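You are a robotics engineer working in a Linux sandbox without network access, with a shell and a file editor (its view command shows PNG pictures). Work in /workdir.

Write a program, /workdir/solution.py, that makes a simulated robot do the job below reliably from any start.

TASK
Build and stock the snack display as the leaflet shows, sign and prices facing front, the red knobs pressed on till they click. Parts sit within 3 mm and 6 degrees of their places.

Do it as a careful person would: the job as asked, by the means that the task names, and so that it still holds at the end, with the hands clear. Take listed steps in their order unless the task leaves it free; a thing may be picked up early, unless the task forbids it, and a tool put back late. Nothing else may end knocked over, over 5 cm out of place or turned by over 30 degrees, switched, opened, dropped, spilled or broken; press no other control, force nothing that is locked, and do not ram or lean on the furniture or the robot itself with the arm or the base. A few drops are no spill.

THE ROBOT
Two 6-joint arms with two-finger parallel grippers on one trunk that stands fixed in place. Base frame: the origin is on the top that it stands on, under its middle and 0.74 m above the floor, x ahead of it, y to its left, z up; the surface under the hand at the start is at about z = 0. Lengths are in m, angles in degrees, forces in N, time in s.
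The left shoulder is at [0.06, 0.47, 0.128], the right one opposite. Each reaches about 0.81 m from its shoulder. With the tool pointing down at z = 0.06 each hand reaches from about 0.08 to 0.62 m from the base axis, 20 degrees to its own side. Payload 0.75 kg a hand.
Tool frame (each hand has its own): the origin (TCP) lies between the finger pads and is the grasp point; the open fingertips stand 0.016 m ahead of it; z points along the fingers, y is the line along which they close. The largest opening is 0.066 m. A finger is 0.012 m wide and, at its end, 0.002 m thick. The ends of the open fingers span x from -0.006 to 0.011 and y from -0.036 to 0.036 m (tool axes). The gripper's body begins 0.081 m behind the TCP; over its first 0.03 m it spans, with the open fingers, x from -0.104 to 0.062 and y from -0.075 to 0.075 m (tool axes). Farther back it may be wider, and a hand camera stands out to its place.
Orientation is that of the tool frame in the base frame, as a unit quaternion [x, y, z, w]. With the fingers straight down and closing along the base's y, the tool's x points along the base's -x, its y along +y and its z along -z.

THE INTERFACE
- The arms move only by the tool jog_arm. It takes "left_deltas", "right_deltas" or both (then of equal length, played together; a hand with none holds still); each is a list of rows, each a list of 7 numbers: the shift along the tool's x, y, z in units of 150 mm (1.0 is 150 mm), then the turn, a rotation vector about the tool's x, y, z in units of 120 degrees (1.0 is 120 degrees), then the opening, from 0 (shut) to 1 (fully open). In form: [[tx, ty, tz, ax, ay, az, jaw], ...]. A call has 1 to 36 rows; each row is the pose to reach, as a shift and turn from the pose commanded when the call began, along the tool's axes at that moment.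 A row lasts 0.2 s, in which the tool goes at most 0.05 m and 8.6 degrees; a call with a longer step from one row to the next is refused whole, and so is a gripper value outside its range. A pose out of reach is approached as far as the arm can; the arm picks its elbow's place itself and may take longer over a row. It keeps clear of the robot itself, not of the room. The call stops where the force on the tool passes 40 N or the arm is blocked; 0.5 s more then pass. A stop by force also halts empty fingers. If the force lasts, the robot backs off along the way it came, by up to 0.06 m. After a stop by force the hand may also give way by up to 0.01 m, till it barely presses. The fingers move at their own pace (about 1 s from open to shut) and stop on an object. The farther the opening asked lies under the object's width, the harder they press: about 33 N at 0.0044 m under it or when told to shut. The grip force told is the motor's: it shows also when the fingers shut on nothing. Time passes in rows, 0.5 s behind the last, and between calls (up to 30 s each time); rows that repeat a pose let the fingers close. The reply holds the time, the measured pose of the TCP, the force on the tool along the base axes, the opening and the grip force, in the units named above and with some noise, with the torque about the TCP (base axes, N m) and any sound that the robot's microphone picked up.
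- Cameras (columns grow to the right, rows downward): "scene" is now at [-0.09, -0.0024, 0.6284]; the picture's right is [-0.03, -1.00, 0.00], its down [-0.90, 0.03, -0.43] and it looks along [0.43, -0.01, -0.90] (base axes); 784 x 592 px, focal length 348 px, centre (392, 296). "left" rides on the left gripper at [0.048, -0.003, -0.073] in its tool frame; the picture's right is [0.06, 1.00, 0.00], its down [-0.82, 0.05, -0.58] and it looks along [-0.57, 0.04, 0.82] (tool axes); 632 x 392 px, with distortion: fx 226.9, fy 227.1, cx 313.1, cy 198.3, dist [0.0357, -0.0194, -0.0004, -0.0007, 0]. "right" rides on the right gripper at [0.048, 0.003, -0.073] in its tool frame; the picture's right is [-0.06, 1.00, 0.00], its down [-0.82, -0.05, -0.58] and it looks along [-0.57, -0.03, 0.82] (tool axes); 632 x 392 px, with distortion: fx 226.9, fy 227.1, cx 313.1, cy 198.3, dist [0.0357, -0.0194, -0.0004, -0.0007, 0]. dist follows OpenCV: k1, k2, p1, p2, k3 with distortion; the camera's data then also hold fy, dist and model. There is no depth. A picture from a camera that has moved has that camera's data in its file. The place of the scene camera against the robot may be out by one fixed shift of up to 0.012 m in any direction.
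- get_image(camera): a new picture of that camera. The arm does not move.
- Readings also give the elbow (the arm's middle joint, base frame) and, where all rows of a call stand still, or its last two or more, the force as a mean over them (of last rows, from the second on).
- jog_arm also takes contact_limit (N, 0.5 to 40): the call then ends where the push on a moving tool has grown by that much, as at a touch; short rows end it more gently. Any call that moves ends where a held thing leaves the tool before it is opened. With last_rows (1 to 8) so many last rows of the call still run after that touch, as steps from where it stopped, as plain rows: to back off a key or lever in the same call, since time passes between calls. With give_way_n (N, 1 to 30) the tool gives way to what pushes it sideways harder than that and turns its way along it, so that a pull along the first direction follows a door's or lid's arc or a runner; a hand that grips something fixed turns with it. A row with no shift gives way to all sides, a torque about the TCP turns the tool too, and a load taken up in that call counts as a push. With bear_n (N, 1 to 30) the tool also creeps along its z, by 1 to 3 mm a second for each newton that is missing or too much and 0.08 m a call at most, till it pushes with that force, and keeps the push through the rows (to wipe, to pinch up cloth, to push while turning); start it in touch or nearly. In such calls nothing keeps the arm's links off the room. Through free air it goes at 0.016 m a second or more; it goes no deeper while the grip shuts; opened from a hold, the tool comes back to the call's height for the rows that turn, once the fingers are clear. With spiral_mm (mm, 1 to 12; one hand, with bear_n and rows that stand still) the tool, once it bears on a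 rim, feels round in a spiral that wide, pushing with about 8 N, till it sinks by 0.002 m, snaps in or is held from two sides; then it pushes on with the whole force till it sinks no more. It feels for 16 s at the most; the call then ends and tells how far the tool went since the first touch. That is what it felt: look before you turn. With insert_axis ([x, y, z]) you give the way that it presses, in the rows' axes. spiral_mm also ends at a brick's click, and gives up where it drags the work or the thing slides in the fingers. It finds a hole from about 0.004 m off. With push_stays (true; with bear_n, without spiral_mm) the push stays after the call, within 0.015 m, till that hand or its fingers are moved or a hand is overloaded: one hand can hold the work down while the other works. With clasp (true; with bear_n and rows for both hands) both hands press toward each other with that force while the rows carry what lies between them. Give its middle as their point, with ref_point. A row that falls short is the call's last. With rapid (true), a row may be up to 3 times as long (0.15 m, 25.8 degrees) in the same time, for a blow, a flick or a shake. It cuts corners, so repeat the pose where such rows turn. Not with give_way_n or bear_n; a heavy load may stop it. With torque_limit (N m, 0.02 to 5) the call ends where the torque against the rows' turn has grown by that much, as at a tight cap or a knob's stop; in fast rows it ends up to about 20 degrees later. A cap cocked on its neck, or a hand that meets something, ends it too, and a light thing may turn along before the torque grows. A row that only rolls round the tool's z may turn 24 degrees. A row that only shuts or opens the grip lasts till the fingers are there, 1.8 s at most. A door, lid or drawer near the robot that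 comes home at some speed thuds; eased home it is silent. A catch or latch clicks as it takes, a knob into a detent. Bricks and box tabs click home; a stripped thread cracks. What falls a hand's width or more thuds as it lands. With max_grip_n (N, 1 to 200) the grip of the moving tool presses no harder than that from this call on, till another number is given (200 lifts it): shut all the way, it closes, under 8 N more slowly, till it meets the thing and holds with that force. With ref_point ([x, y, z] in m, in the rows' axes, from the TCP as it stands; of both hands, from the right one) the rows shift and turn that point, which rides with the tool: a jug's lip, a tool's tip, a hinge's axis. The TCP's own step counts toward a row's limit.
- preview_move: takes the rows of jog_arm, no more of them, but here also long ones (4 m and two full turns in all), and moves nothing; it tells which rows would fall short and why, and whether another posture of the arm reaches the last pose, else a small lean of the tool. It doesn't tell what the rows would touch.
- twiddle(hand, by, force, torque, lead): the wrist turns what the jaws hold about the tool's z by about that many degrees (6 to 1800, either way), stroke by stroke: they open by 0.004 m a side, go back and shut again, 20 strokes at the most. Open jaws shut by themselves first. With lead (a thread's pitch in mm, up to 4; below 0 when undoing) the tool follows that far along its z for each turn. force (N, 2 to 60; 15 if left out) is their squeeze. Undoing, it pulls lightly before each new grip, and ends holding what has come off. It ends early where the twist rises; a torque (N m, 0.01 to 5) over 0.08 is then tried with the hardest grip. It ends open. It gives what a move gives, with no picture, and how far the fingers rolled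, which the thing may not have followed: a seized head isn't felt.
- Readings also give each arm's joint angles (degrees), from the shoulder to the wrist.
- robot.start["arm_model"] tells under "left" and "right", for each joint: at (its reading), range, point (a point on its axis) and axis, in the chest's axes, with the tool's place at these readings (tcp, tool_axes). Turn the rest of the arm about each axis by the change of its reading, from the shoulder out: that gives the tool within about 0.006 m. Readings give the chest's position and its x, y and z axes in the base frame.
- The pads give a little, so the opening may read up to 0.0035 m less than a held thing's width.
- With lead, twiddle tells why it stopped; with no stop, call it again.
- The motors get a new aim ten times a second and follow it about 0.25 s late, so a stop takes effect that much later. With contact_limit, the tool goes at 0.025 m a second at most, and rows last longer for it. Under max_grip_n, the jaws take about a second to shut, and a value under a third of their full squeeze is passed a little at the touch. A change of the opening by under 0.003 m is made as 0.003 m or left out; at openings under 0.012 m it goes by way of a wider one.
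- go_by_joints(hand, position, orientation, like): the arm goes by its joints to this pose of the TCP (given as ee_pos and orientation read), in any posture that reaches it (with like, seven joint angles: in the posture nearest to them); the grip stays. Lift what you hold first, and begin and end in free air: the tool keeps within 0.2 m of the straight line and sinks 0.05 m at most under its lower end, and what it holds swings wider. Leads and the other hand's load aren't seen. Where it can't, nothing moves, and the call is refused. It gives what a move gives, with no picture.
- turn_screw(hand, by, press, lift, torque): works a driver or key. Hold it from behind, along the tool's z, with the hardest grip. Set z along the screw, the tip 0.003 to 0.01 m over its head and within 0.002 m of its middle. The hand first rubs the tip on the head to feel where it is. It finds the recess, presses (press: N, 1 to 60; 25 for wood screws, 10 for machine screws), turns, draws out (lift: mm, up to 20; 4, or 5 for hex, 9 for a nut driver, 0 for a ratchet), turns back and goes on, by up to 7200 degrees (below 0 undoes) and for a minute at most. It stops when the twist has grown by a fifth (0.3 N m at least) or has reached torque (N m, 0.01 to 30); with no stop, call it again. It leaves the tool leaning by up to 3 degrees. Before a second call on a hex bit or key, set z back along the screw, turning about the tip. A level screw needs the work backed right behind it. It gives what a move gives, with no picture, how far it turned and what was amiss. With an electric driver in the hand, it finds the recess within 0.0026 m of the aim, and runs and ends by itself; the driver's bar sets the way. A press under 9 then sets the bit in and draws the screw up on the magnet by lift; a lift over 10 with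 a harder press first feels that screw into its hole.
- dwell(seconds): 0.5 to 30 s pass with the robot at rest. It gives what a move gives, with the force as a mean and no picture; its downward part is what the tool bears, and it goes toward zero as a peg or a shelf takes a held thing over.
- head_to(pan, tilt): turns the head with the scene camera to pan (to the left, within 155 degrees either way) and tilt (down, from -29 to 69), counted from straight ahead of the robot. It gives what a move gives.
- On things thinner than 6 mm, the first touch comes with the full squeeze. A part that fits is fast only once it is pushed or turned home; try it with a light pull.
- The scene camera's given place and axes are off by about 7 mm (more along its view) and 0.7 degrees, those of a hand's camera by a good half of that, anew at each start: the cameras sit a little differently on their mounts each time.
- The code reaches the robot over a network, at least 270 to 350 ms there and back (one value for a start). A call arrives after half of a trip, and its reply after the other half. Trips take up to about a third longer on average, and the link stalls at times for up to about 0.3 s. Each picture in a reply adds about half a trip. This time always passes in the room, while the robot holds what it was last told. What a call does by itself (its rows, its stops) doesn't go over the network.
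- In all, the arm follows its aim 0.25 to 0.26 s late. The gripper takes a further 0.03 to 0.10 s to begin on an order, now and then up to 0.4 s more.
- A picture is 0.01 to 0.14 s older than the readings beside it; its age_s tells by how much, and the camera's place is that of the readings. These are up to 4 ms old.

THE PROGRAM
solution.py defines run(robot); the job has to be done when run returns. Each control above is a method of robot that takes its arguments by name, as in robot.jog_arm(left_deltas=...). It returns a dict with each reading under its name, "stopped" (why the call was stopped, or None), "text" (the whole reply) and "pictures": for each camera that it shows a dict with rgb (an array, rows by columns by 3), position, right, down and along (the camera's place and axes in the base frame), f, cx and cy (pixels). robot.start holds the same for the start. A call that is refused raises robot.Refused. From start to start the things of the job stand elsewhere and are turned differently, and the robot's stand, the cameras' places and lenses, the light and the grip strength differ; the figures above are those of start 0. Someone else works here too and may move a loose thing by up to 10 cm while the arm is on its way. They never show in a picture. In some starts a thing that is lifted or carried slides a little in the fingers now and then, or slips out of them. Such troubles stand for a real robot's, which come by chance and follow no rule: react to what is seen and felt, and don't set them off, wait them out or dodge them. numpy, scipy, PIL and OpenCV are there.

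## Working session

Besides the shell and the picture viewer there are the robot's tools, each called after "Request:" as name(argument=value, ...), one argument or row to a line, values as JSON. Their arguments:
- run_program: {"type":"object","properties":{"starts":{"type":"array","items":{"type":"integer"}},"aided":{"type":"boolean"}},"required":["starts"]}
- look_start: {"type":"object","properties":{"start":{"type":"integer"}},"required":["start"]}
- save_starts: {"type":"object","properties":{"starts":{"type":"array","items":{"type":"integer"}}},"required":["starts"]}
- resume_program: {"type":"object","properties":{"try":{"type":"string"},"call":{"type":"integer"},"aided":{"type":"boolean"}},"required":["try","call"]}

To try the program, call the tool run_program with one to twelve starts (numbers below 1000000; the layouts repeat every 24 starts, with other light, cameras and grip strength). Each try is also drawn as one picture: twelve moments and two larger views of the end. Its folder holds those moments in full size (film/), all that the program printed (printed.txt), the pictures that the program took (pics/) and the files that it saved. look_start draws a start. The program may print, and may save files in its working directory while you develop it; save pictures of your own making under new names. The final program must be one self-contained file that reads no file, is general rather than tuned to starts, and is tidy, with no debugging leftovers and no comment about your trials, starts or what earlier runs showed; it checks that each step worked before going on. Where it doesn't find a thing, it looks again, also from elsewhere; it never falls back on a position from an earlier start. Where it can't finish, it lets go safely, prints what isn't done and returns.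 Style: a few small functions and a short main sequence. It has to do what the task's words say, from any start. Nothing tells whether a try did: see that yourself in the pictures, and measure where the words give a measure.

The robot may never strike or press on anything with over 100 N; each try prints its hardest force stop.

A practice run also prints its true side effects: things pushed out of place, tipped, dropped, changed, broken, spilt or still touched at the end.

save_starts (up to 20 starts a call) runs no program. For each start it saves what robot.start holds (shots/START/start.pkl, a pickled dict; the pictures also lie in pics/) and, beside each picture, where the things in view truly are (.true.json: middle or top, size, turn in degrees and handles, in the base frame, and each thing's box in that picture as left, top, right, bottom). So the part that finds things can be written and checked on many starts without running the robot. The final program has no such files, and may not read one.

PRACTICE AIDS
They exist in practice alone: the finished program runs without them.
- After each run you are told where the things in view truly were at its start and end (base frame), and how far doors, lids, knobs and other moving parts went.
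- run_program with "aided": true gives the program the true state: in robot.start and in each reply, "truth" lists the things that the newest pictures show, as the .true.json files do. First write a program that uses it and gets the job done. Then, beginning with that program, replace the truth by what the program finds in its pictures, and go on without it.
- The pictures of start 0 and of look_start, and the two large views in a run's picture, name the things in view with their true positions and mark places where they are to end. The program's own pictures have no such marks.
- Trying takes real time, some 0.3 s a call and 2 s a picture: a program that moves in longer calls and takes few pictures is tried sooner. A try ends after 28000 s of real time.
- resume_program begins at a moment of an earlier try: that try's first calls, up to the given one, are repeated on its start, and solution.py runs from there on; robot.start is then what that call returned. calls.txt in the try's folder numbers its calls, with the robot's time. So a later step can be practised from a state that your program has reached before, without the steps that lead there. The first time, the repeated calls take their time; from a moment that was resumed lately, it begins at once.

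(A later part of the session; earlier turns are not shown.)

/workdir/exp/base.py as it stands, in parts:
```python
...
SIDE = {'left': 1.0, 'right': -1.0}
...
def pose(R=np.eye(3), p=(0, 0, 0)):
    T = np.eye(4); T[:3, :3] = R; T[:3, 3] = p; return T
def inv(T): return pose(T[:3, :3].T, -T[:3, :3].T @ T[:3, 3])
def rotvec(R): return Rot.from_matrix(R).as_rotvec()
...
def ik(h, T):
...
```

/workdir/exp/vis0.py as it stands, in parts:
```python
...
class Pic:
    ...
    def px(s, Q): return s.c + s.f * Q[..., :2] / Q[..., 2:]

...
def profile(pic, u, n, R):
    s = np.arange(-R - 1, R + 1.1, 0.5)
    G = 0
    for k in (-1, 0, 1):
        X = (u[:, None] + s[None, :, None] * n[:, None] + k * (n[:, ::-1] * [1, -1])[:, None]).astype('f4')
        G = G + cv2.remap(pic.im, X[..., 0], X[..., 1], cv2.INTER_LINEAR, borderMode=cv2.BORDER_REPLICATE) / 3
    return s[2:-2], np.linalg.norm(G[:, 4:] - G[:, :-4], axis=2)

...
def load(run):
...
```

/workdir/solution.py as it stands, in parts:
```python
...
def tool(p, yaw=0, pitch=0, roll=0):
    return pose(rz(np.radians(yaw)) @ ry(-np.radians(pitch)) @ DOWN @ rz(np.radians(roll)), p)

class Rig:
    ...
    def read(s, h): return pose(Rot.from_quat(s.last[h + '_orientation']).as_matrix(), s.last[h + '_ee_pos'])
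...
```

```bash
cd /workdir; grep -E "^(above|hold|press|side|near|bear|contact|still|up|spiral|STOP|the left)" runs/008_start12/printed.txt | sed 's/stopped in row/SIR/; s/(the readings are from after the stop)//; s/the commanded pose is now the measured one/CMD=MEAS/; s/None \[\]//; s/  */ /g' | cut -c1-190 | head -72; python - <<'E'
import cv2,glob,numpy as np
F=sorted(glob.glob('/workdir/runs/008_start9/pics/*.png')); print(F)
E
```

```text
above t 14.7 err mm [5.4 3.6 2.5] z 0.0625 lead [ 0.58 0.65 -0.33 0.86 -0.26 -0.54] F [-0.6, -0.7, 2.6] [-0.27, -0.74, 1.92] 
hold 0 t 15.9 err mm [ 4.8 7.5 -13. ] z 0.077 lead [ 0.63 -1.38 -1.02 0.85 0.27 -0.28] F [-0.5, -0.1, -2.8] None 
hold 0 t 17.1 err mm [6.3 3.6 3.8] z 0.0638 lead [ 0.77 0.7 -0.11 0.76 -0.61 -0.13] F [0.7, -1.1, 2.7] None 
hold 1 t 18.4 err mm [ 5.2 8.2 -12.2] z 0.0778 lead [ 0.67 -1.26 -1.01 0.94 0.06 -0.27] F [-0.4, -0.8, -3.5] None 
hold 1 t 19.7 err mm [8. 2.3 2.4] z 0.0624 lead [ 0.95 0.33 0.08 0.86 -0.35 -0.17] F [0.0, -1.1, 2.8] None 
hold 2 t 21.2 err mm [ 6.6 8.4 -11. ] z 0.079 lead [ 0.9 -1.17 -0.86 0.95 -0.17 -0.04] F [0.3, 0.9, -3.5] [0.15, 0.13, -3.24] 
hold 2 t 22.7 err mm [8. 2.4 3.7] z 0.0637 lead [ 0.95 0.48 0.17 0.86 -0.59 -0.16] F [1.1, -0.9, 3.2] [1.07, -0.7, 2.25] 
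hold 3 t 24.4 err mm [ 6.5 8.7 -12. ] z 0.078 lead [ 0.95 -1.26 -0.97 0.85 -0.06 -0.06] F [-0.2, -0.7, -2.6] [-0.23, 0.23, -3.14] 
hold 3 t 26.1 err mm [7.7 4.5 2.8] z 0.0628 lead [ 0.99 0.74 -0.38 0.86 -0.29 -0.13] F [-0.3, -1.1, 2.0] [0.26, -0.92, 2.2] 
press 0.020 t 28.6 err mm [7.6 3.2 4. ] z 0.024 lead [ 0.92 0.72 -0.1 0.94 -0.56 -0.34] F [1.1, -0.3, 2.1] [0.49, -1.01, 1.91] 
press 0.010 t 30.7 err mm [7.1 2.5 5.2] z 0.0152 lead [ 0.81 0.81 0.07 0.96 -0.81 -0.48] F [0.4, 0.4, 15.7] [0.22, 0.8, 13.78] 
STOP SIR 3 (left hand): the force on the tool passed its limit at 45 N ; CMD=MEAS
press 0.000 t 32.2 err mm [ 7.9 3. 15.3] z 0.0153 lead [ 0.96 2.35 0.25 0.97 -2.22 -0.25] F [-0.3, 0.0, 1.3] [-3.72, 10.26, 35.34] SIR 3 (left hand): the force on the tool passed its limit a
side (0.01, 0) t 34.3 err mm [ 6.2 3.3 16.6] z 0.0166 lead [ 0.75 2.72 -0.01 0.85 -2.06 -0.31] F [-1.6, 3.9, -0.1] [-1.18, 4.05, -0.02] 
side (-0.01, 0) t 35.8 err mm [14.4 1.6 15.2] z 0.0152 lead [ 2.04 2.04 0.73 0.77 -2.22 0.86] F [1.9, -3.1, 3.2] None None ['left hand out of reach, approached as far as the arm can']
side (0, 0.01) t 38.0 err mm [ 8.4 -2.6 15.3] z 0.0153 lead [ 1.16 1.87 1.07 0.23 -1.98 0.76] F [-0.8, -9.5, 4.7] [-2.14, -9.26, 4.94] 
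side (0, -0.01) t 40.3 err mm [12.9 6.1 16.7] z 0.0167 lead [ 1.87 3.04 -0.56 0.87 -1.51 0.54] F [-1.0, 4.7, -0.4] [-0.69, 4.53, 0.01] 
near t 44.3 err mm [11.3 1.7 20.6] z 0.0406 lead [ 1.44 3.02 0.54 0.94 -2.19 0.21] F [-0.6, -0.8, 2.6] [0.12, -0.96, 2.06] 
bear t 47.0 err mm [11.6 1. 1.3] z 0.0213 lead [ 1.5 0.55 -0.52 0.87 1.26 0.28] F [-0.6, -1.1, 2.5] [-0.06, -0.99, 2.36] 
still t 48.7 err mm [11.6 1.4 0.8] z 0.0208 lead [ 1.52 0.55 -0.64 0.87 1.38 0.29] F [-0.5, -0.5, 2.1] [0.11, -0.69, 2.03] 
up t 50.6 err mm [ 10.5 8.3 -12.1] z 0.0679 lead [ 1.55 -0.8 -1.59 0.92 1.41 0.43] F [0.6, 0.2, -3.0] [-0.05, 0.1, -2.89] 
up t 53.2 err mm [ 9.6 7.5 -16. ] z 0.184 lead [ 1.38 -0.1 -2.97 0.8 2.09 0.5 ] F [0.7, -0.3, -1.9] [0.2, -0.28, -2.75] 
above t 59.4 err mm [ 4.9 5.3 -1.3] z 0.0587 lead [ 1.87 -0.67 0.4 -1.34 1. 2.27] F [-0.7, 0.1, 2.8] [0.12, 0.33, 1.98] 
hold 0 t 60.5 err mm [ 0.2 4.7 -14.3] z 0.0757 lead [ 2.02 -2.39 -0.75 -1.52 2.02 2.54] F [0.0, -0.4, -3.0] None 
hold 0 t 61.6 err mm [6.8 5.6 1.2] z 0.0612 lead [ 1.89 -0.62 0.94 -1.34 0.53 2.28] F [0.2, 0.1, 2.8] None 
hold 1 t 62.9 err mm [ 1.6 4.6 -11.6] z 0.0784 lead [ 1.97 -2.34 -0.2 -1.51 1.42 2.46] F [-0.5, 0.3, -3.2] None 
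hold 1 t 64.2 err mm [ 7.4 5.7 -0.9] z 0.0591 lead [ 1.89 -1.07 0.93 -1.34 0.87 2.18] F [0.8, 0.7, 2.9] None 
hold 2 t 65.9 err mm [ 1.5 5.7 -10.1] z 0.0799 lead [ 2.2 -2.18 -0.04 -1.5 1.08 2.57] F [0.2, 0.6, -3.5] [0.19, -0.49, -3.59] 
hold 2 t 67.4 err mm [ 8.1 6.5 -0.9] z 0.0591 lead [ 2.05 -1.21 1.08 -1.34 0.85 2.33] F [0.5, 1.6, 3.0] [0.46, 0.37, 2.16] 
hold 3 t 69.1 err mm [ 3.8 6.5 -11.4] z 0.0786 lead [ 2.32 -2.68 0.2 -1.51 1.46 2.71] F [0.7, -0.5, -1.9] [0.14, -0.44, -3.64] 
hold 3 t 70.8 err mm [ 9. 7.2 -1.7] z 0.0583 lead [ 2.26 -1.49 1.2 -1.49 1. 2.63] F [0.4, 0.0, 3.1] [0.66, 0.27, 2.19] 
press 0.020 t 73.3 err mm [ 8.3 4. -2.5] z 0.0175 lead [ 1.51 -1.39 1.03 -1.54 1.09 2.22] F [0.1, 0.4, 1.7] [0.1, 0.36, 2.44] 
STOP SIR 3 (left hand): the force on the tool passed its limit at 44 N ; CMD=MEAS
press 0.010 t 75.3 err mm [8.5 3.9 6.3] z 0.0163 lead [ 1.5 0.24 1.41 -1.58 -0.58 2.25] F [0.3, 0.0, 5.2] [-9.8, -0.27, 33.6] SIR 3 (left hand): the force on the tool passed its limit at 44 
side (0.01, 0) t 77.3 err mm [ 5.9 4.5 10.8] z 0.0208 lead [ 1.72 1.45 1.04 -1.74 -1.19 2.55] F [-4.2, 0.0, 0.0] [-4.01, 0.21, 0.03] 
side (-0.01, 0) t 79.7 err mm [9.6 3.7 6.5] z 0.0165 lead [ 1.54 -0.28 2.13 -1.68 -1.48 2.58] F [5.5, -0.1, -1.1] [4.88, 0.01, -0.58] 
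side (0, 0.01) t 81.8 err mm [ 7.1 3. 11. ] z 0.021 lead [ 1.4 1.31 1.33 -1.81 -1.39 2.41] F [-3.0, -1.6, -0.3] [-3.81, -1.11, -0.39] 
side (0, -0.01) t 84.2 err mm [ 8.8 5.2 10.7] z 0.0207 lead [ 1.99 0.98 1.66 -1.84 -1.43 2.91] F [1.0, -0.1, 1.6] [1.01, 0.33, 1.21] 
near t 88.0 err mm [11. 4.1 13.8] z 0.0338 lead [ 1.6 1.2 2.13 -1.7 -1.69 2.34] F [0.5, 0.5, 3.4] [0.65, 0.62, 2.37] 
STOP SIR 7 (left hand): the force on the tool changed by as much as was asked; the commanded pose now lies on the row's line, as far along as the tool got
contact t 90.4 err mm [10.7 4.2 36.5] z 0.0165 lead [ 1.63 5.72 2.96 -1.83 -6.93 2.68] F [1.8, -0.5, 4.6] None SIR 7 (left hand): the force on the tool changed by as much as was asked; the c
still t 92.1 err mm [ 9.4 4.1 36.4] z 0.0164 lead [ 1.62 5.72 2.94 -1.79 -7.26 2.64] F [1.1, 0.4, -0.1] [0.8, 0.02, 0.55] 
up t 94.1 err mm [ 1.1 2.9 29.9] z 0.0699 lead [ 1.56 3.53 3.26 -1.48 -7.1 2.1 ] F [0.5, -0.1, -4.1] [0.17, -0.12, -3.32] 
up t 96.4 err mm [ 2.5 4.5 27.7] z 0.1877 lead [ 1.89 0.46 4.98 -1.27 -5.52 2.03] F [-0.1, -0.5, -3.5] [0.25, -0.41, -2.59] 
above t 101.6 err mm [ 7.5 7.2 43.4] z 0.1034 lead [ 1.18 3.49 3.71 -5.46 -5.74 4.98] F [0.8, 0.6, 1.8] [1.09, 0.51, 2.09] 
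hold 0 t 102.7 err mm [ 3.4 6.7 19.3] z 0.1093 lead [ 1.21 0.87 3.56 -4.27 -5.67 3.85] F [-1.0, 0.4, -3.6] None 
hold 0 t 103.8 err mm [ 8.9 6.4 48.3] z 0.1083 lead [ 1.05 3.69 4.56 -5.27 -6.94 4.71] F [1.5, 0.4, 1.9] None 
hold 1 t 105.2 err mm [ 4.9 6.1 19.1] z 0.1091 lead [ 1.09 0.61 3.91 -3.99 -5.77 3.39] F [-1.2, 0.1, -2.8] None 
hold 1 t 106.5 err mm [ 9.7 5.6 45.7] z 0.1057 lead [ 0.95 3.36 4.41 -5.15 -6.31 4.62] F [0.9, 0.0, 2.7] None 
hold 2 t 108.0 err mm [ 4.8 5. 20.7] z 0.1107 lead [ 0.97 0.77 4. -4. -6.02 3.53] F [1.3, -1.0, -2.7] [0.0, -0.69, -3.11] 
hold 2 t 109.5 err mm [ 8.7 5.5 45.5] z 0.1055 lead [ 1.02 3.51 4.15 -5.73 -6.19 5.28] F [0.6, -1.0, 2.4] [1.02, -0.41, 1.88] 
hold 3 t 111.2 err mm [ 1.5 7. 21.5] z 0.1115 lead [ 1.31 1.37 3.28 -4.61 -5.89 4.45] F [0.0, 0.1, -3.2] [-0.39, -0.45, -3.19] 
hold 3 t 113.0 err mm [ 7.5 7.3 46.7] z 0.1067 lead [ 1.31 3.79 3.97 -6.43 -6.3 6.27] F [1.0, -0.4, 2.2] [1.27, -0.52, 2.27] 
press 0.020 t 115.6 err mm [ 8. 8. 46.8] z 0.0668 lead [ 1.38 4.56 3.04 -12.55 -6.05 12.42] F [0.8, -0.3, 1.9] [1.07, 0.3, 2.01] 
press 0.010 t 117.5 err mm [ 9.3 8.3 46.5] z 0.0565 lead [ 1.34 4.51 3.19 -15.36 -6.26 15.17] F [0.6, 0.7, 1.9] [1.16, 0.38, 1.8] 
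press 0.000 t 119.7 err mm [ 8.4 7.8 45.4] z 0.0454 lead [ 1.28 4.72 2.53 -21.45 -5.58 21.23] F [1.6, -0.2, 2.6] [1.44, -0.15, 1.8] 
press -0.010 t 121.8 err mm [ 9.6 7.6 45.2] z 0.0352 lead [ 1.24 4.71 2.55 -34.86 -5.4 34.63] F [0.4, 0.5, 1.6] [1.02, -0.12, 2.56] 
press -0.020 t 123.7 err mm [ 9.4 7.6 45.6] z 0.0256 lead [ 1.24 4.95 2.36 -70.06 -5.02 69.85] F [1.0, -0.2, 2.2] [1.02, -0.1, 2.22] 
press -0.030 t 125.7 err mm [10.8 7.4 54.6] z 0.0246 lead [ 1.2 6.16 1.97 -121.61 -3.18 121.37] F [-10.8, 0.4, 15.3] [-9.66, -0.08, 14.23] 
STOP SIR 4 (left hand): the force on the tool passed its limit at 40 N ; CMD=MEAS
side (0.01, 0) t 127.2 err mm [ 6.8 7.4 54.9] z 0.0249 lead [ 1.19 6.56 1.14 -75.04 -4.49 74.68] F [1.4, -0.2, 4.9] [-24.79, -1.96, 19.09] SIR 4 (left hand): the force on the tool passed its
side (-0.01, 0) t 129.5 err mm [10.7 6.4 55. ] z 0.025 lead [ 1.14 6.45 1.57 -146.16 -0.36 145.83] F [9.0, 0.5, 3.1] [8.75, 0.56, 2.39] 
side (0, 0.01) t 131.7 err mm [ 5.5 5.5 58.3] z 0.0283 lead [ 1.03 7.37 0.52 -160.8 -3.41 160.3 ] F [-4.9, -1.3, 0.5] [-4.93, -1.29, 0.67] 
side (0, -0.01) t 133.8 err mm [ 6.6 8.4 58.4] z 0.0284 lead [ 1.42 7.27 0.81 -100.4 -2.12 100.26] F [-1.3, -0.3, 0.7] [-1.38, -0.18, 0.19] 
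near t 137.9 err mm [ 5.9 7.1 63. ] z 0.083 lead [ 1.26 6.85 2.34 -12.07 -6.21 11.72] F [0.0, 0.8, 2.5] [1.16, -0.01, 2.11] 
spiral t 159.3 err mm [8.5 5.9 4.6] z 0.0246 lead [ 1.17 -0.42 -0.06 -14.01 3.99 14.11] F [-8.4, -0.2, 8.9] [-0.26, 0.11, 7.04] 
the left tool went since the first touch: [-0.0014, -0.0022, 0.0]
still t 161.0 err mm [8.6 6. 4.6] z 0.0246 lead [ 1.16 -0.44 -0.03 -13.02 3.98 13.01] F [-11.1, -0.2, 9.5] [-10.28, -0.28, 10.12] 
up t 163.1 err mm [ 1.4 5.4 -23.1] z 0.0569 lead [ 0.9 -2.74 -1.16 -2.15 4.24 1.38] F [1.1, 0.8, -3.6] [-0.19, 0.21, -3.07] 
up t 165.3 err mm [ -0.1 7.1 -22.3] z 0.1777 lead [ 1.26 -0.95 -3.28 -1.99 4.67 1.38] F [0.3, -0.2, -2.8] [0.28, -0.33, -2.92] 
['/workdir/runs/008_start9/pics/000_left.png', '/workdir/runs/008_start9/pics/000_right.png', '/workdir/runs/008_start9/pics/000_scene.png', '/workdir/runs/008_start9/pics/007_scene.png', '/workdir/runs/008_start9/pics/009_scene.png', '/workdir/runs/008_start9/pics/011_scene.png']
```

```bash
cd /workdir; cat > exp/t7.py <<'E'
from vis0 import *
import pickle
def rd(r,h): return pose(Rot.from_quat(r[h+'_orientation']).as_matrix(),r[h+'_ee_pos'])
for run,st in (('006_start2',2),('007_start9',9),('006_start5',5)):
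    L=[e for e in json.load(open(f'/workdir/runs/{run}/log.json')) if e['kind']=='move']
    s0=pickle.load(open(f'/workdir/shots/{st}/start.pkl','rb'))
    last=s0; old={h:rd(s0,h) for h in SIDE}; cmd={h:rd(s0,h) for h in SIDE}; E=[];E0=[]
    for e in L:
        h=e['hand']; new=np.array(e['cmd'][h]); D=inv(old[h])@new; old[h]=new; R=rd(last,h)[:3,:3]
        cmd[h]=pose(R@D[:3,:3]@R.T@cmd[h][:3,:3],cmd[h][:3,3]+R@D[:3,3]); last=e['read']
        if any('reach' in k for k in last): break
        q=ik(h,rd(last,h)); E.append(np.degrees(ik(h,cmd[h])-q)); E0.append(np.degrees(ik(h,new)-q))
    E=np.array(E);E0=np.array(E0); print(run,len(E)); print(' read axes',np.percentile(E,[0,10,90,100],axis=0).round(2).T.tolist()); print(' cmd axes ',np.percentile(E0,[0,10,90,100],axis=0).round(2).T.tolist())
    if st==9: print(E.round(2))
E
python exp/t7.py; python - <<'E'
import sys; sys.path.insert(0,'/workdir/exp')
from vis0 import *
P=load('008_start9'); ims=[]
for p,(a,b) in zip(P[1:],((0,2),(1,2))):
    r=p.e['read']; T=pose(Rot.from_quat(r['left_orientation']).as_matrix(),r['left_ee_pos']); M=inv(p.T)@T
    k=5; im=cv2.resize(p.rgb[:,:,::-1],None,fx=k,fy=k,interpolation=cv2.INTER_CUBIC); im=(255*(im/255.)**0.6).astype('u1')
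    U=[]
    for x in range(-120,121,20):
        for z in range(-220,21,20):
            v=np.zeros(4); v[3]=1; v[a]=x/1000; v[b]=z/1000; u=(p.px((M@v)[:3])+.5)*k; U.append(u)
            cv2.circle(im,(int(u[0]),int(u[1])),2,(0,0,255) if x%100==0 or z%100==0 else (255,255,0),-1)
    c=np.mean(U,0).astype(int); ims.append(im[c[1]-400:c[1]+400,max(0,c[0]-450):max(0,c[0]-450)+900])
cv2.imwrite('/workdir/v/a.jpg',np.hstack(ims),[1,85])
E
```

```text
006_start2 97
 read axes [[-0.84, -0.17, 0.13, 1.66], [-2.61, -0.92, 0.97, 3.08], [-5.14, -3.44, -1.2, 1.39], [-1.18, -0.35, 0.08, 2.09], [-1.53, 0.43, 3.11, 4.32], [-0.88, -0.26, 0.27, 1.31]]
 cmd axes  [[-0.34, -0.22, 0.11, 1.59], [-2.38, -1.01, 0.56, 1.34], [-0.94, -0.66, 0.19, 0.92], [-1.18, -0.36, 0.41, 0.85], [-0.67, -0.25, 0.3, 0.64], [-0.42, -0.12, 0.27, 1.24]]
007_start9 26
 read axes [[-0.93, -0.62, 3.08, 3.17], [-1.8, -0.77, 2.52, 4.03], [-4.67, -4.1, 0.53, 0.72], [-16.09, -12.61, 0.38, 0.49], [-3.08, -1.69, 7.39, 7.55], [-1.47, -0.58, 12.89, 16.66]]
 cmd axes  [[-0.57, -0.27, 0.63, 0.88], [-1.46, -0.35, 1.08, 1.52], [-1.2, -0.58, 0.62, 0.94], [-6.1, -2.62, 0.3, 0.4], [-0.87, -0.61, 0.4, 0.81], [-0.76, -0.29, 1.81, 5.59]]
[[  0.17   0.69  -0.51  -0.05   0.08   0.04]
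 [  0.84  -0.35  -0.03  -0.47   0.56   0.8 ]
 [  0.78   1.22   0.4   -0.41  -0.39   0.96]
 [  0.96   1.48   0.5   -0.46  -0.74   1.36]
 [  1.89   0.88   0.52  -2.13  -0.71   3.22]
 [  0.25   1.46  -0.23  -0.38  -0.22   0.15]
 [ -0.22   1.02  -0.17   0.49  -0.35  -0.06]
 [ -0.78   1.47   0.59   0.41  -0.96  -0.83]
 [ -0.93   1.46   0.29   0.33  -0.71  -0.9 ]
 [ -0.2    1.36  -0.24  -0.54  -0.27  -0.03]
 [  0.38   0.94   0.02  -1.31  -0.88   0.91]
 [ -0.04   0.38   0.54  -0.96  -1.92   0.2 ]
 [ -0.88   0.2    0.72   0.44  -1.93  -1.47]
 [ -0.47  -1.34   0.3    0.35  -1.47  -0.33]
 [  1.76   1.83  -2.39  -3.55   1.59   1.07]
 [  1.54   1.34  -0.91  -3.58   1.12   2.57]
 [  1.79  -1.18  -0.74  -7.13   0.09   7.22]
 [  2.1   -1.8   -0.47 -10.61  -3.08  11.78]
 [  3.04   0.33  -2.26  -6.7   -0.97   6.23]
 [  2.5    4.03  -4.67  -4.1    3.8    1.46]
 [  3.17   2.56  -3.84 -12.36   7.06  12.57]
 [  3.07   2.55  -3.86 -11.71   6.87  11.95]
 [  3.05   2.49  -4.   -11.53   7.36  11.88]
 [  3.1    2.48  -4.09 -16.09   7.46  16.66]
 [  2.98   2.44  -4.19 -12.85   7.55  13.2 ]
 [  3.09   2.43  -4.11 -14.46   7.42  14.93]]
006_start5 32
 read axes [[-1.15, -0.61, 0.91, 1.53], [-1.94, -1.36, 2.34, 4.3], [-6.75, -2.88, 0.2, 0.55], [-4.75, -1.93, 1.04, 2.83], [-0.67, -0.05, 2.77, 5.34], [-0.75, -0.47, 2.22, 5.17]]
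 cmd axes  [[-0.37, -0.17, 0.56, 1.06], [-1.81, -1.63, 1.07, 1.24], [-1.72, -1.05, 0.53, 1.09], [-1.45, -0.97, 0.17, 0.36], [-0.81, -0.46, 0.58, 0.77], [-0.38, -0.25, 1.09, 1.28]]
```

View /workdir/v/a.jpg

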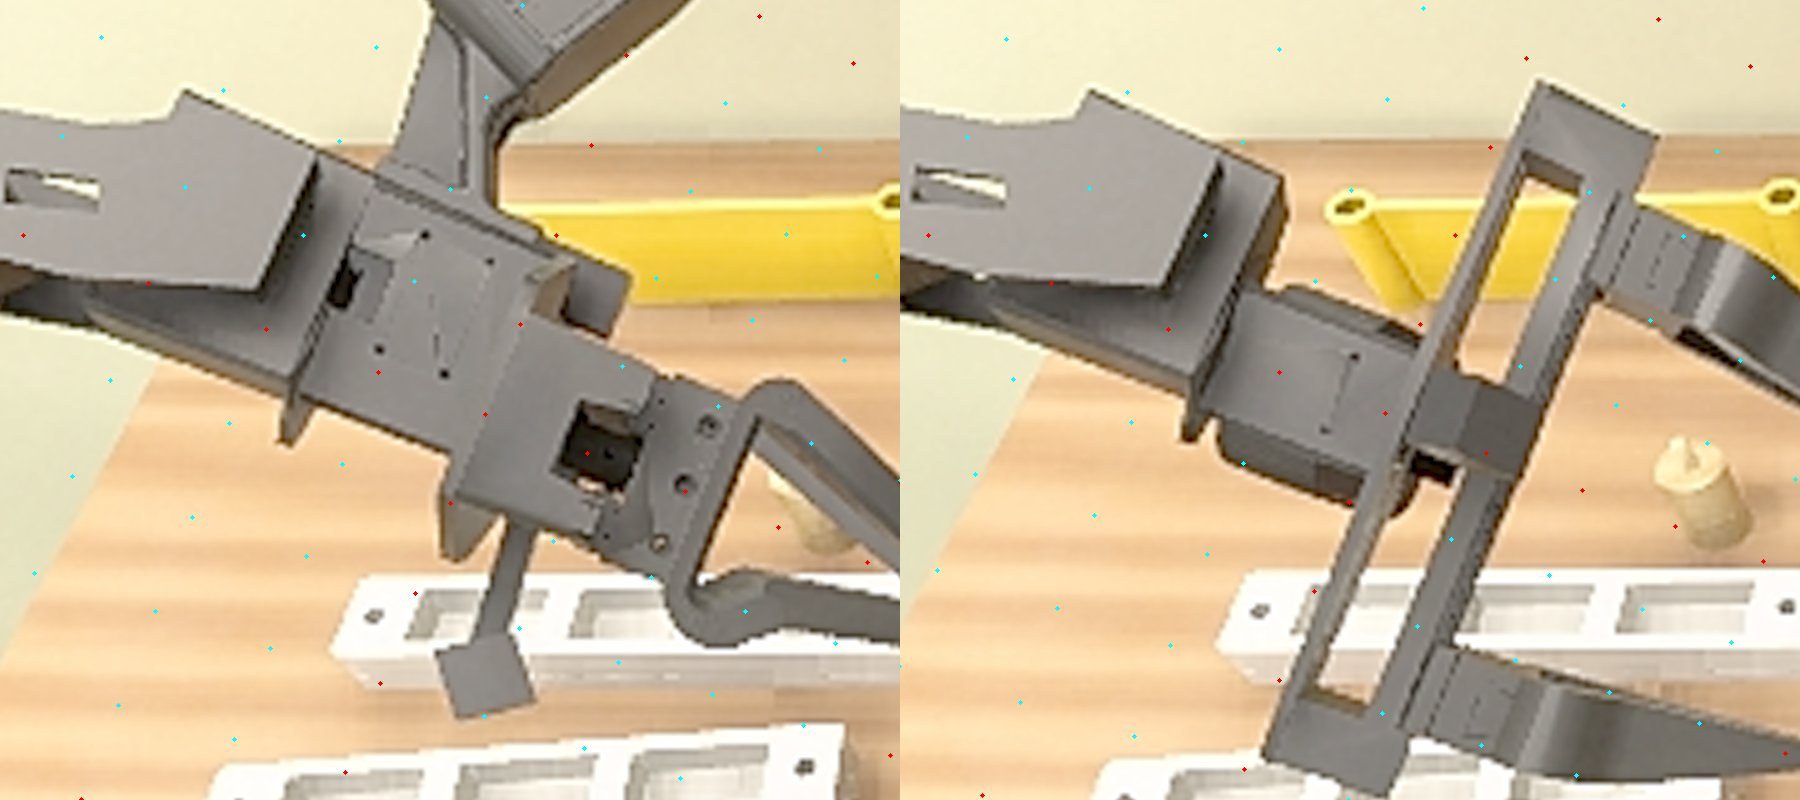

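```bash
cd /workdir; cat > exp/t7.py <<'E'
from vis0 import *
import pickle
def rd(r,h): return pose(Rot.from_quat(r[h+'_orientation']).as_matrix(),r[h+'_ee_pos'])
for run,st in (('008_start12',12),('006_start5',5)):
  L=[e for e in json.load(open(f'/workdir/runs/{run}/log.json')) if e['kind']=='move']
  s0=pickle.load(open(f'/workdir/shots/{st}/start.pkl','rb'))
  for mode in (0,1):
    last=s0; old={h:rd(s0,h) for h in SIDE}; cmd={h:rd(s0,h) for h in SIDE}; E=[]
    for e in L:
        h=e['hand']; new=np.array(e['cmd'][h]); D=inv(old[h])@new; old[h]=new; R=rd(last,h)[:3,:3] if mode else cmd[h][:3,:3]
        cmd[h]=pose(cmd[h][:3,:3]@D[:3,:3],cmd[h][:3,3]+R@D[:3,3]); last=e['read']
        if any('reach' in k for k in last) or last['stopped']: break
        q=ik(h,rd(last,h)); E.append(np.r_[np.degrees(ik(h,cmd[h])-q),(rd(last,h)[:3,3]-cmd[h][:3,3])*1000,np.degrees(rotvec(rd(last,h)[:3,:3]@cmd[h][:3,:3].T)),np.degrees(q[0]),last['time']])
    E=np.array(E); print(run,mode,len(E)); print(E[:17].round(2) if mode==0 or st==12 else np.percentile(E,[0,10,90,100],axis=0).round(2))
E
python exp/t7.py; python - <<'E'
import sys; sys.path.insert(0,'/workdir/exp')
from vis0 import *
P=load('008_start9'); ims=[]
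for p,(a,b) in zip(P[1:],((0,2),(1,2))):
    r=p.e['read']; T=pose(Rot.from_quat(r['left_orientation']).as_matrix(),r['left_ee_pos']); M=inv(p.T)@T
    X,Z=np.meshgrid(np.arange(-240,40,0.4),np.arange(-130,110,0.4))[::-1]
    V=np.zeros(X.shape+(3,)); V[...,a]=X/1000; V[...,b]=Z/1000; u=p.px(V@M[:3,:3].T+M[:3,3]).astype('f4')
    im=cv2.remap(p.rgb[:,:,::-1],u[...,0],u[...,1],cv2.INTER_CUBIC); im=(255*(im/255.)**0.6).astype('u1')
    for x in range(-120,101,20):
        for z in range(-220,21,20): cv2.circle(im,(int((z+240)/.4),int((x+130)/.4)),2,(0,0,255) if x%100==0 or z%100==0 else (255,255,0),-1)
    ims.append(im)
cv2.imwrite('/workdir/v/a.jpg',np.hstack(ims),[1,85])
E
```

```text
008_start12 0 4
[[-0.02  0.45  0.01 -0.   -0.23 -0.02 -2.   -0.1   2.7   0.   -0.23  0.   -0.12  1.5 ]
 [-0.29 -0.38  0.21 -0.    0.17 -0.64  2.   -1.2  -0.2   0.    0.    0.34  6.3   3.7 ]
 [ 0.29 -0.65  0.3  -0.13 -0.22  0.15  1.9   0.   -1.2  -0.11  0.57 -0.12 23.76  5.2 ]
 [-0.72 -0.62  0.31 -0.22  0.45 -0.77  3.6   3.6  -0.5   0.23 -0.11  0.    6.73  7.  ]]
008_start12 1 4
[[-0.02  0.45  0.01 -0.   -0.23 -0.02 -2.   -0.1   2.7   0.   -0.23  0.   -0.12  1.5 ]
 [-0.29 -0.41  0.34 -0.    0.07 -0.64  2.   -1.2   0.38  0.    0.    0.34  6.3   3.7 ]
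 [ 0.29 -0.65  0.3  -0.13 -0.22  0.15  1.9   0.   -1.2  -0.11  0.57 -0.12 23.76  5.2 ]
 [-0.7  -0.63  0.23 -0.22  0.54 -0.74  3.75  3.54 -0.95  0.23 -0.11  0.    6.73  7.  ]]
006_start5 0 32
[[  0.07   1.01  -0.98  -0.11   0.48   0.04  -1.7    2.4    2.8   -0.46  -0.23   0.    51.83   1.3 ]
 [  1.06  -0.62  -0.1   -0.58   0.77   0.95   4.2    1.2   -2.6   -0.57   0.    -0.     4.94   4.7 ]
 [  0.02   0.49  -0.5    0.06   0.25   0.03  -1.1   -1.3    0.6    0.11  -0.23   0.    39.35   5.9 ]
 [  0.56  -0.45   0.04  -0.37   0.22   0.37   2.1   -0.4   -1.3    0.34   0.23  -0.11   5.45   8.5 ]
 [  0.28   0.2    0.32   0.1   -0.21   0.31   2.     1.8    3.2   -0.23  -0.23  -0.    62.    13.1 ]
 [  0.19  -1.81   0.59   0.14  -0.26   0.19   3.2   -1.8  -11.7    1.38   0.57   0.    62.1   14.7 ]
 [  0.16  -1.63   0.47   0.15  -0.28   0.02   2.2   -0.4  -10.5    1.38   0.46   0.11  65.47  16.8 ]
 [ -0.37   0.38  -1.11   0.18   0.58  -0.34  -3.1    0.7   -2.7    0.21  -0.09  -0.03  62.66  19.6 ]
 [ -0.12   0.33  -0.23   0.03   0.01  -0.28  -1.3    0.6    1.5   -0.08  -0.08   0.16  62.4   22.5 ]
 [ -0.06  -1.68   1.09   0.14  -0.74  -0.26   1.3   -2.1   -7.     1.22   0.57   0.16  59.19  24.7 ]
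 [  0.13  -1.08   0.53  -0.21  -0.62   0.3    0.5   -0.8   -4.3    0.6    0.85  -0.27  46.35  27.1 ]
 [  0.26  -0.68   0.23  -0.95  -0.03   1.22   1.44  -0.76  -2.2    0.19   0.17  -0.12  53.41  29.6 ]
 [  0.01   1.07  -1.01   0.03   0.53  -0.38  -0.9    2.5    3.5   -0.56  -0.31   0.3   66.25  33.4 ]
 [ -0.22  -1.52   0.4    0.29  -0.16  -0.08   0.4   -2.8  -10.1    1.28   0.24  -0.12  66.4   36.2 ]
 [ -0.17   0.26   0.24   0.36  -0.12   0.42  -0.4    0.     3.4   -0.21  -0.33  -0.47  65.9   40.3 ]
 [ -0.24  -1.68   0.38   0.27  -0.19   0.21   0.4   -2.3  -12.1    1.31   0.62  -0.46  55.59  44.3 ]
 [  0.13  -1.63   0.5    0.04  -0.48   0.31   1.9   -1.1  -10.7    1.44   0.72  -0.18  62.15  47.4 ]]
006_start5 1 32
[[ -0.46  -1.87  -3.1   -2.35  -0.4   -0.54  -6.64  -2.48 -15.06  -1.22  -0.92  -0.47   1.56   1.3 ]
 [ -0.21  -1.46  -2.02  -1.4   -0.02  -0.32  -4.36  -1.58 -13.    -0.78  -0.33  -0.22  14.03   8.96]
 [  0.96   1.48   0.21   0.17   0.98   1.79   1.76   3.74   4.13   1.31   0.85   0.24  65.19  76.76]
 [  1.56   2.11   0.7    0.34   1.25   2.62   4.24   6.46   5.75   1.44   1.43   0.57  66.4   86.3 ]]
```

View /workdir/v/a.jpg

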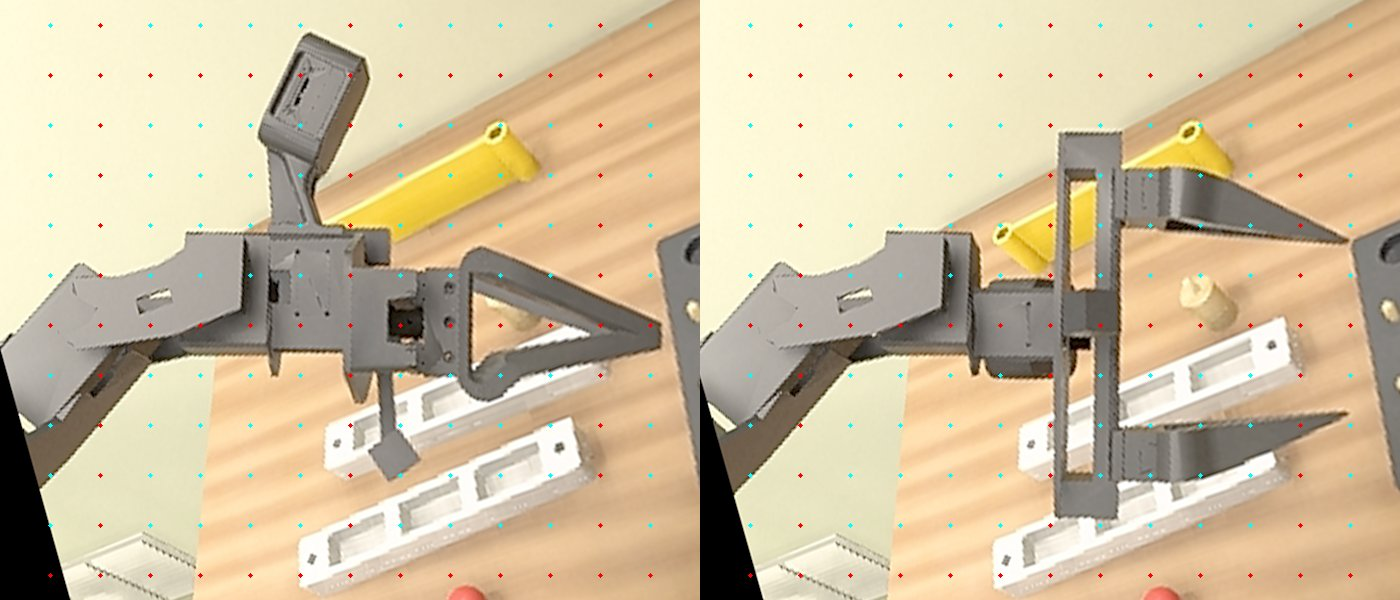

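```bash
cd /workdir
mkdir -p src; cat > src/a_geometry.py <<'E'
"""Builds and stocks the snack display.

All parts are known solids. Their outlines are fitted to the pictures, and one Kalman filter keeps the
poses of the parts together with the errors of the arms and cameras. Every part is then picked, measured
in the fingers, lined up over its seat, let in and checked, in the order of the leaflet.
"""
import itertools

import cv2
import numpy as np
from scipy.spatial.transform import Rotation

MM, DEG = 0.001, np.pi / 180
X, Y, Z = 0, 1, 2
RANDOM = np.random.default_rng(1)


class Trouble(Exception):
    """A step did not work."""


# ---------------------------------------------------------------- poses (4 x 4, also in stacks)

def spin(axis, angle):
    T = np.zeros(np.shape(angle) + (4, 4)) + np.eye(4)
    i, j = (axis + 1) % 3, (axis + 2) % 3
    T[..., i, i] = T[..., j, j] = np.cos(angle)
    T[..., j, i], T[..., i, j] = np.sin(angle), -np.sin(angle)
    return T


def shift(x=0.0, y=0.0, z=0.0):
    p = np.stack(np.broadcast_arrays(x, y, z), -1)
    T = np.zeros(p.shape[:-1] + (4, 4)) + np.eye(4)
    T[..., :3, 3] = p
    return T


def pose(rotation, position):
    T = shift(*position)
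    T[:3, :3] = rotation.as_matrix()
    return T


def inv(T):
    U = T.copy()
    U[..., :3, :3] = np.swapaxes(T[..., :3, :3], -1, -2)
    U[..., :3, 3:] = -U[..., :3, :3] @ T[..., :3, 3:]
    return U


def carry(T, points):
    return points @ np.swapaxes(T[..., :3, :3], -1, -2) + T[..., None, :3, 3]


def motion(step):
    """The pose reached by a shift and a rotation vector."""
    T = shift(*np.moveaxis(step[..., :3], -1, 0))
    T[..., :3, :3] = Rotation.from_rotvec(step[..., 3:]).as_matrix()
    return T


def step_of(T):
    return np.concatenate([T[..., :3, 3], Rotation.from_matrix(T[..., :3, :3]).as_rotvec()], -1)


def adjoint(T):
    """Takes a small motion from the axes of T into the axes that T is given in."""
    R = T[:3, :3]
    return np.block([[R, np.cross(T[:3, 3], R.T).T], [np.zeros((3, 3)), R]])


def norm(v):
    return np.linalg.norm(v, axis=-1)


def unit(v):
    return v / (norm(v)[..., None] + 1e-12)


# ---------------------------------------------------------------- the arms

SIDES = {'left': 1.0, 'right': -1.0}
UPPER_ARM, CRANK, FOREARM, HAND = np.hypot(0.3, 0.06), np.arctan2(0.06, 0.3), 0.3, 0.1998
JOINT_AXES = (Z, Y, Y, Z, Y, Z)
JOINT_LOW = np.array([-120, -90, 28, -168, 12, -168]) * DEG
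JOINT_HIGH = np.array([120, 66, 168, 168, 121, 168]) * DEG
OPENING = 0.066


def shoulder(side):
    return np.array([0.06, 0.47 * SIDES[side], 0.128])


def links(side, q):
    """The frames of the six joints and of the tool."""
    offsets = (shoulder(side), (0, 0, 0), (0.06, 0, 0.3), (0, 0, FOREARM), (0, 0, 0), (0, 0, 0))
    frames = [np.eye(4)]
    for k, (offset, axis) in enumerate(zip(offsets, JOINT_AXES)):
        frames.append(frames[-1] @ shift(*offset) @ spin(axis, q[..., k] * (-SIDES[side] if axis == Z else 1)))
    return frames[1:] + [frames[-1] @ shift(z=HAND)]


def forward(side, q):
    return links(side, q)[-1]


def inverse(side, T):
    """The joint angles for tool poses; not a number beyond the arm's length."""
    wrist = T[..., :3, 3] - HAND * T[..., :3, Z] - shoulder(side)
    heading = np.arctan2(wrist[..., Y], wrist[..., X])
    cosine = (norm(wrist) ** 2 - UPPER_ARM ** 2 - FOREARM ** 2) / (2 * UPPER_ARM * FOREARM)
    elbow = np.arccos(np.where(abs(cosine) <= 1, cosine, np.nan))
    lift = np.arctan2(norm(wrist[..., :2]), wrist[..., Z]) - np.arctan2(FOREARM * np.sin(elbow), UPPER_ARM + FOREARM * cosine)
    M = spin(Y, -lift - elbow) @ spin(Z, -heading) @ T
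    mirror = -SIDES[side]
    return np.stack([mirror * heading, lift - CRANK, elbow + CRANK, mirror * np.arctan2(M[..., Y, Z], M[..., X, Z]),
                     np.arccos(np.clip(M[..., Z, Z], -1, 1)), mirror * np.arctan2(M[..., Z, Y], -M[..., Z, X])], -1)


def joint_motions(side, q):
    """Column k: the motion, in base axes, of all that joint k carries."""
    return np.stack([adjoint(frame)[:, 3 + axis] * (-SIDES[side] if axis == Z else 1)
                     for frame, axis in zip(links(side, q), JOINT_AXES)], 1)


def within_limits(q):
    return np.all((q > JOINT_LOW) & (q < JOINT_HIGH), -1)


E
cat > src/b_parts.py <<'E'
# ---------------------------------------------------------------- the parts (mm; origin under the middle, front towards -y)

def disc(radius, x=0, y=0, corners=24):
    angles = np.arange(corners) * 2 * np.pi / corners
    return np.c_[x + radius * np.cos(angles), y + radius * np.sin(angles)]


def rect(width, depth, x=0, y=0, radius=0):
    corners = np.array([[1, 1], [-1, 1], [-1, -1], [1, -1]]) * [width / 2 - radius, depth / 2 - radius] + [x, y]
    if not radius:
        return corners
    return np.vstack([c + disc(radius, corners=16)[np.arange(4 * k, 4 * k + 5) % 16] for k, c in enumerate(corners)])


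def prism(ring, low, high):
    return [(ring, low), (ring, high)]


def lathe(profile, x=0, y=0):
    return [(disc(radius, x, y, 24 if profile[0][0] > 5 else 12), z) for radius, z in profile]


def ball(radius, top):
    return lathe([(radius * np.cos(a), top - radius + radius * np.sin(a)) for a in np.r_[-60:76:15, 87] * DEG])


def block(width, depth, low, high, x=0, y=0, radius=0):
    """A box with rounded upright edges: middle, half sizes, radius."""
    return np.array([x, y, (low + high) / 2, width / 2, depth / 2, (high - low) / 2, radius]) * MM


def post(radius, low, high, x=0, y=0):
    return block(2 * radius, 2 * radius, low, high, x, y, radius)


def faces_of(rings):
    """The corners of a convex solid, ring by ring, and the outward normals under, between and over the rings."""
    corners = np.array([np.c_[ring, np.full(len(ring), z)] for ring, z in rings]) * MM
    along = np.roll(corners, -1, 1) - corners
    cap = np.tile([0.0, 0.0, 1.0], (1, corners.shape[1], 1))
    return corners, np.concatenate([-cap, unit(np.cross(along[:-1] + along[1:], corners[1:] - corners[:-1])), cap])


class Shape:
    """Convex solids and the rims of holes, as points along their edges; blocks stand in for them in collisions."""

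    def __init__(self, solids, rims=(), blocks=(), turns=2, tan=()):
        self.blocks, self.turns, self.planes, self.hulls = np.array(blocks), turns, [], []
        edges, painted = [], []
        for k, rings in enumerate(solids):
            corners, normals = faces_of(rings)
            sides = normals[1:-1]
            for edge in ((corners, np.roll(corners, -1, 1), normals[:-1], normals[1:]),
                         (corners[:-1], corners[1:], sides, np.roll(sides, 1, 1))):
                edges.append(np.stack(edge, -2).reshape(-1, 4, 3))
                painted += [k not in tan] * len(edges[-1])
            flat = normals.reshape(-1, 3)
            self.planes.append(np.unique(np.c_[flat, (flat @ corners.reshape(-1, 3).T).max(1)].round(6), axis=0))
            self.hulls.append(corners.reshape(-1, 3))
        for ring, z in rims:
            corners, normals = faces_of(prism(ring, z, z + 1))
            edges.append(np.stack([corners[0], np.roll(corners[0], -1, 0), normals[-1], normals[-1]], 1))
            painted += [False] * len(ring)
        self.sample(np.vstack(edges), np.array(painted))
        self.corners = np.vstack(self.hulls)
        self.middle = (self.corners.min(0) + self.corners.max(0)) / 2

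    def sample(self, edges, painted):
        span = edges[:, 1] - edges[:, 0]
        counts = np.ceil(norm(span) / (1.5 * MM)).astype(int)
        k = np.repeat(np.arange(len(edges)), counts)
        share = np.concatenate([(np.arange(n) + 0.5) / n for n in counts])
        self.points, self.steps = edges[k, 0] + share[:, None] * span[k], span[k] / counts[k, None]
        self.normals, self.painted = edges[k, 2:], painted[k]
        bend = (self.normals[:, 0] * self.normals[:, 1]).sum(1)
        self.sharp = (bend < 0.6) | ((bend > 0.9999) & (self.normals[:, 0, Z] > 0.9999))


PLATE, SOCKET, MAST_X, MAST_Y, PEG_X, FRONT_ROW, REAR_ROW, TAG_ROW, PITCH = 20, 14, 98, 78, 108, -36, 24, -82, 66
PEGS = [(s * PEG_X, y) for s in (-1, 1) for y in (FRONT_ROW, REAR_ROW)]
COLUMNS = {'pink': -PITCH, 'green': 0, 'blue': PITCH}
SHAPES = {
    'plinth': Shape([prism(rect(260, 204, radius=8), 0, PLATE)] + [lathe([(4, PLATE), (4, 31.5), (2.4, 36)], *at) for at in PEGS],
                    [(disc(12.5, s * MAST_X, MAST_Y), PLATE) for s in (-1, 1)] + [(rect(37, 15, x, TAG_ROW), PLATE) for x in COLUMNS.values()],
                    [block(260, 204, 0, PLATE)] + [post(4, PLATE, 36, *at) for at in PEGS], turns=1, tan=range(1, 5)),
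    'mast': Shape([lathe([(12, 0), (12, 28)]), lathe([(9, 28), (9, 143)]), lathe([(6, 143), (6, 206), (5, 208)])], (),
                  [post(12, 0, 28), post(9, 28, 143), post(6, 143, 208)], turns=0),
    'header': Shape([prism(disc(11, s * MAST_X), 0, 55) for s in (-1, 1)] + [prism(rect(180, 6), 0, 55)],
                    [(disc(6.5, s * MAST_X), 55) for s in (-1, 1)],
                    [post(11, 0, 55, s * MAST_X) for s in (-1, 1)] + [block(180, 6, 0, 55)]),
    'knob': Shape([lathe([(10.5, 0), (10.5, 10)]), ball(13.5, 32)], (), [post(13.5, 0, 32)], turns=0),
    'riser': Shape([lathe([(14, 0), (14, 40)]), lathe([(4, 40), (4, 50), (2.4, 54)])], (), [post(14, 0, 40), post(4, 40, 54)], turns=0),
    'shelf': Shape([prism(rect(240, 40, radius=4), 0, 24)],
                   [(disc(4.4, s * PEG_X, corners=12), 24) for s in (-1, 1)] + [(rect(53, 27, x), 24) for x in COLUMNS.values()],
                   [block(240, 40, 0, 24)]),
    'bag': Shape([[(rect(52, depth), z) for depth, z in ((26, 0), (26, 40), (19.3, 56), (3.3, 71.4))], prism(rect(52, 3.3), 71.4, 80)], (),
                 [block(52, 26, 0, 50), block(52, 21, 50, 62), block(52, 12, 62, 71), block(52, 4, 71, 80)]),
    'tag': Shape([prism(rect(36, 14), 0, 32)], (), [block(36, 14, 0, 32)]),
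}
FINGER = Shape([[(rect(far - near, outer - inner, (near + far) / 2, (inner + outer) / 2), z) for near, far, inner, outer, z in
                 ((-26.8, 24.7, 7.3, 29, -57), (-24.2, 23.3, 6.6, 28, -50), (0.1, 10.3, 0, 2, 15.7))]])
KIT = ([('plinth', 'black')] + [('header', 'yellow')] + 2 * [('shelf', 'white')] + [('bag', c) for c in COLUMNS for _ in (0, 1)]
       + [('tag', c) for c in COLUMNS] + 2 * [('knob', 'red')] + 2 * [('mast', 'tan')] + 2 * [('riser', 'tan')])


E
cat > exp/col.py <<'E'
import json,glob,cv2,numpy as np,pickle
exec(open('/workdir/src/a_geometry.py').read()+open('/workdir/src/b_parts.py').read())
np.set_printoptions(suppress=True,linewidth=200,precision=2)
def kind(n):
    k=[k for k in SHAPES if k in n]; k='shelf' if 'shelf' in n else 'knob' if 'knob' in n else k[0]
    return k,{'plinth':'black','header':'yellow','shelf':'white','mast':'tan','riser':'tan','knob':'red'}.get(k,n.split()[0])
from scipy.optimize import least_squares
D=[]
for s in range(24):
  for cam in ('scene','left','right'):
    f=f'/workdir/shots/{s}/pics/000_{cam}'; m=json.load(open(f+'.json')); im=cv2.imread(f+'.png')[:,:,::-1]; T=json.load(open(f+'.true.json'))['things']
    C=pose(Rotation.from_matrix(np.array([m['right'],m['down'],m['along']]).T),m['position'])
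    def proj(P,x):
        Q=carry(inv(C@motion(x)),P); v=Q[:,:2]/Q[:,2:]
        if 'dist' in m: r=(v**2).sum(1,keepdims=True); v=v*(1+m['dist'][0]*r+m['dist'][1]*r*r)
        return v*m['f']+[m['cx'],m['cy']]
    T=[t for t in T if any(k in t['name'] for k in SHAPES)]
    O=[shift(*t['centre'][:2])@spin(Z,t['yaw']*DEG) for t in T]; H,W=im.shape[:2]
    ins=[i for i,t in enumerate(T) if min(t['box'][:2])>2 and t['box'][2]<W-3 and t['box'][3]<H-3]
    if len(ins)<3: continue
    def res(x):
        r=[]
        for i in ins:
            u=proj(carry(O[i],SHAPES[kind(T[i]['name'])[0]].corners),x); b=T[i]['box']; r+=list((u.min(0)+u.max(0))/2-[(b[0]+b[2])/2,(b[1]+b[3])/2])
        return np.r_[r,x*[100,100,100,30,30,30]]
    x=least_squares(res,np.zeros(6),loss='soft_l1').x
    lab=np.full((H,W),-1,'i4'); tb=np.zeros((H,W),'u1')
    g=np.array([(a,b,0) for a in np.arange(0.1,0.52,0.004) for b in np.arange(-0.4,0.4,0.004)]); g=g[carry(inv(C),g)[:,2]>0.05]; u=proj(g,x).round().astype(int); u=u[(u>=0).all(1)&(u<[W,H]).all(1)]
    px=im[u[:,1],u[:,0]].astype(float); px=px[(px[:,0]>px[:,1]*1.1)&(px[:,1]>px[:,2]*1.1)&(px[:,0]>70)]
    table=np.median(px,0)
    for i in np.argsort([-norm(o[:3,3]-C[:3,3]) for o in O]):
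        for hull in SHAPES[kind(T[i]['name'])[0]].hulls[:1 if 'plinth' in T[i]['name'] else 9]:
            P=carry(O[i],hull)
            if carry(inv(C),P)[:,2].min()>0.03: cv2.fillConvexPoly(lab,cv2.convexHull(proj(P,x).round().astype('i4')),int(i))
    for i in ins:
        mk=cv2.erode((lab==i).astype('u1'),np.ones((4,4),'u1')); k,c=kind(T[i]['name'])
        if mk.sum()>15: D.append(dict(s=s,cam=cam,kind=k,col=c,px=im[mk>0],table=table))
    D.append(dict(s=s,cam=cam,kind='table',col='table',px=px[::10],table=table))
pickle.dump(D,open('/workdir/exp/col.pkl','wb'))
print(np.array([d['table'] for d in D if d['kind']=='table' and d['cam']=='scene']).T)
print(np.array([d['table'] for d in D if d['kind']=='table' and d['cam']!='scene']).T)
import matplotlib; matplotlib.use('Agg'); import matplotlib.pyplot as plt
E
python exp/col.py 2>&1 | tail -12
```

```text
Traceback (most recent call last):
  File "/workdir/exp/col.py", line 19, in <module>
    ins=[i for i,t in enumerate(T) if min(t['box'][:2])>2 and t['box'][2]<W-3 and t['box'][3]<H-3]
                                          ~^^^^^^^
KeyError: 'box'
```

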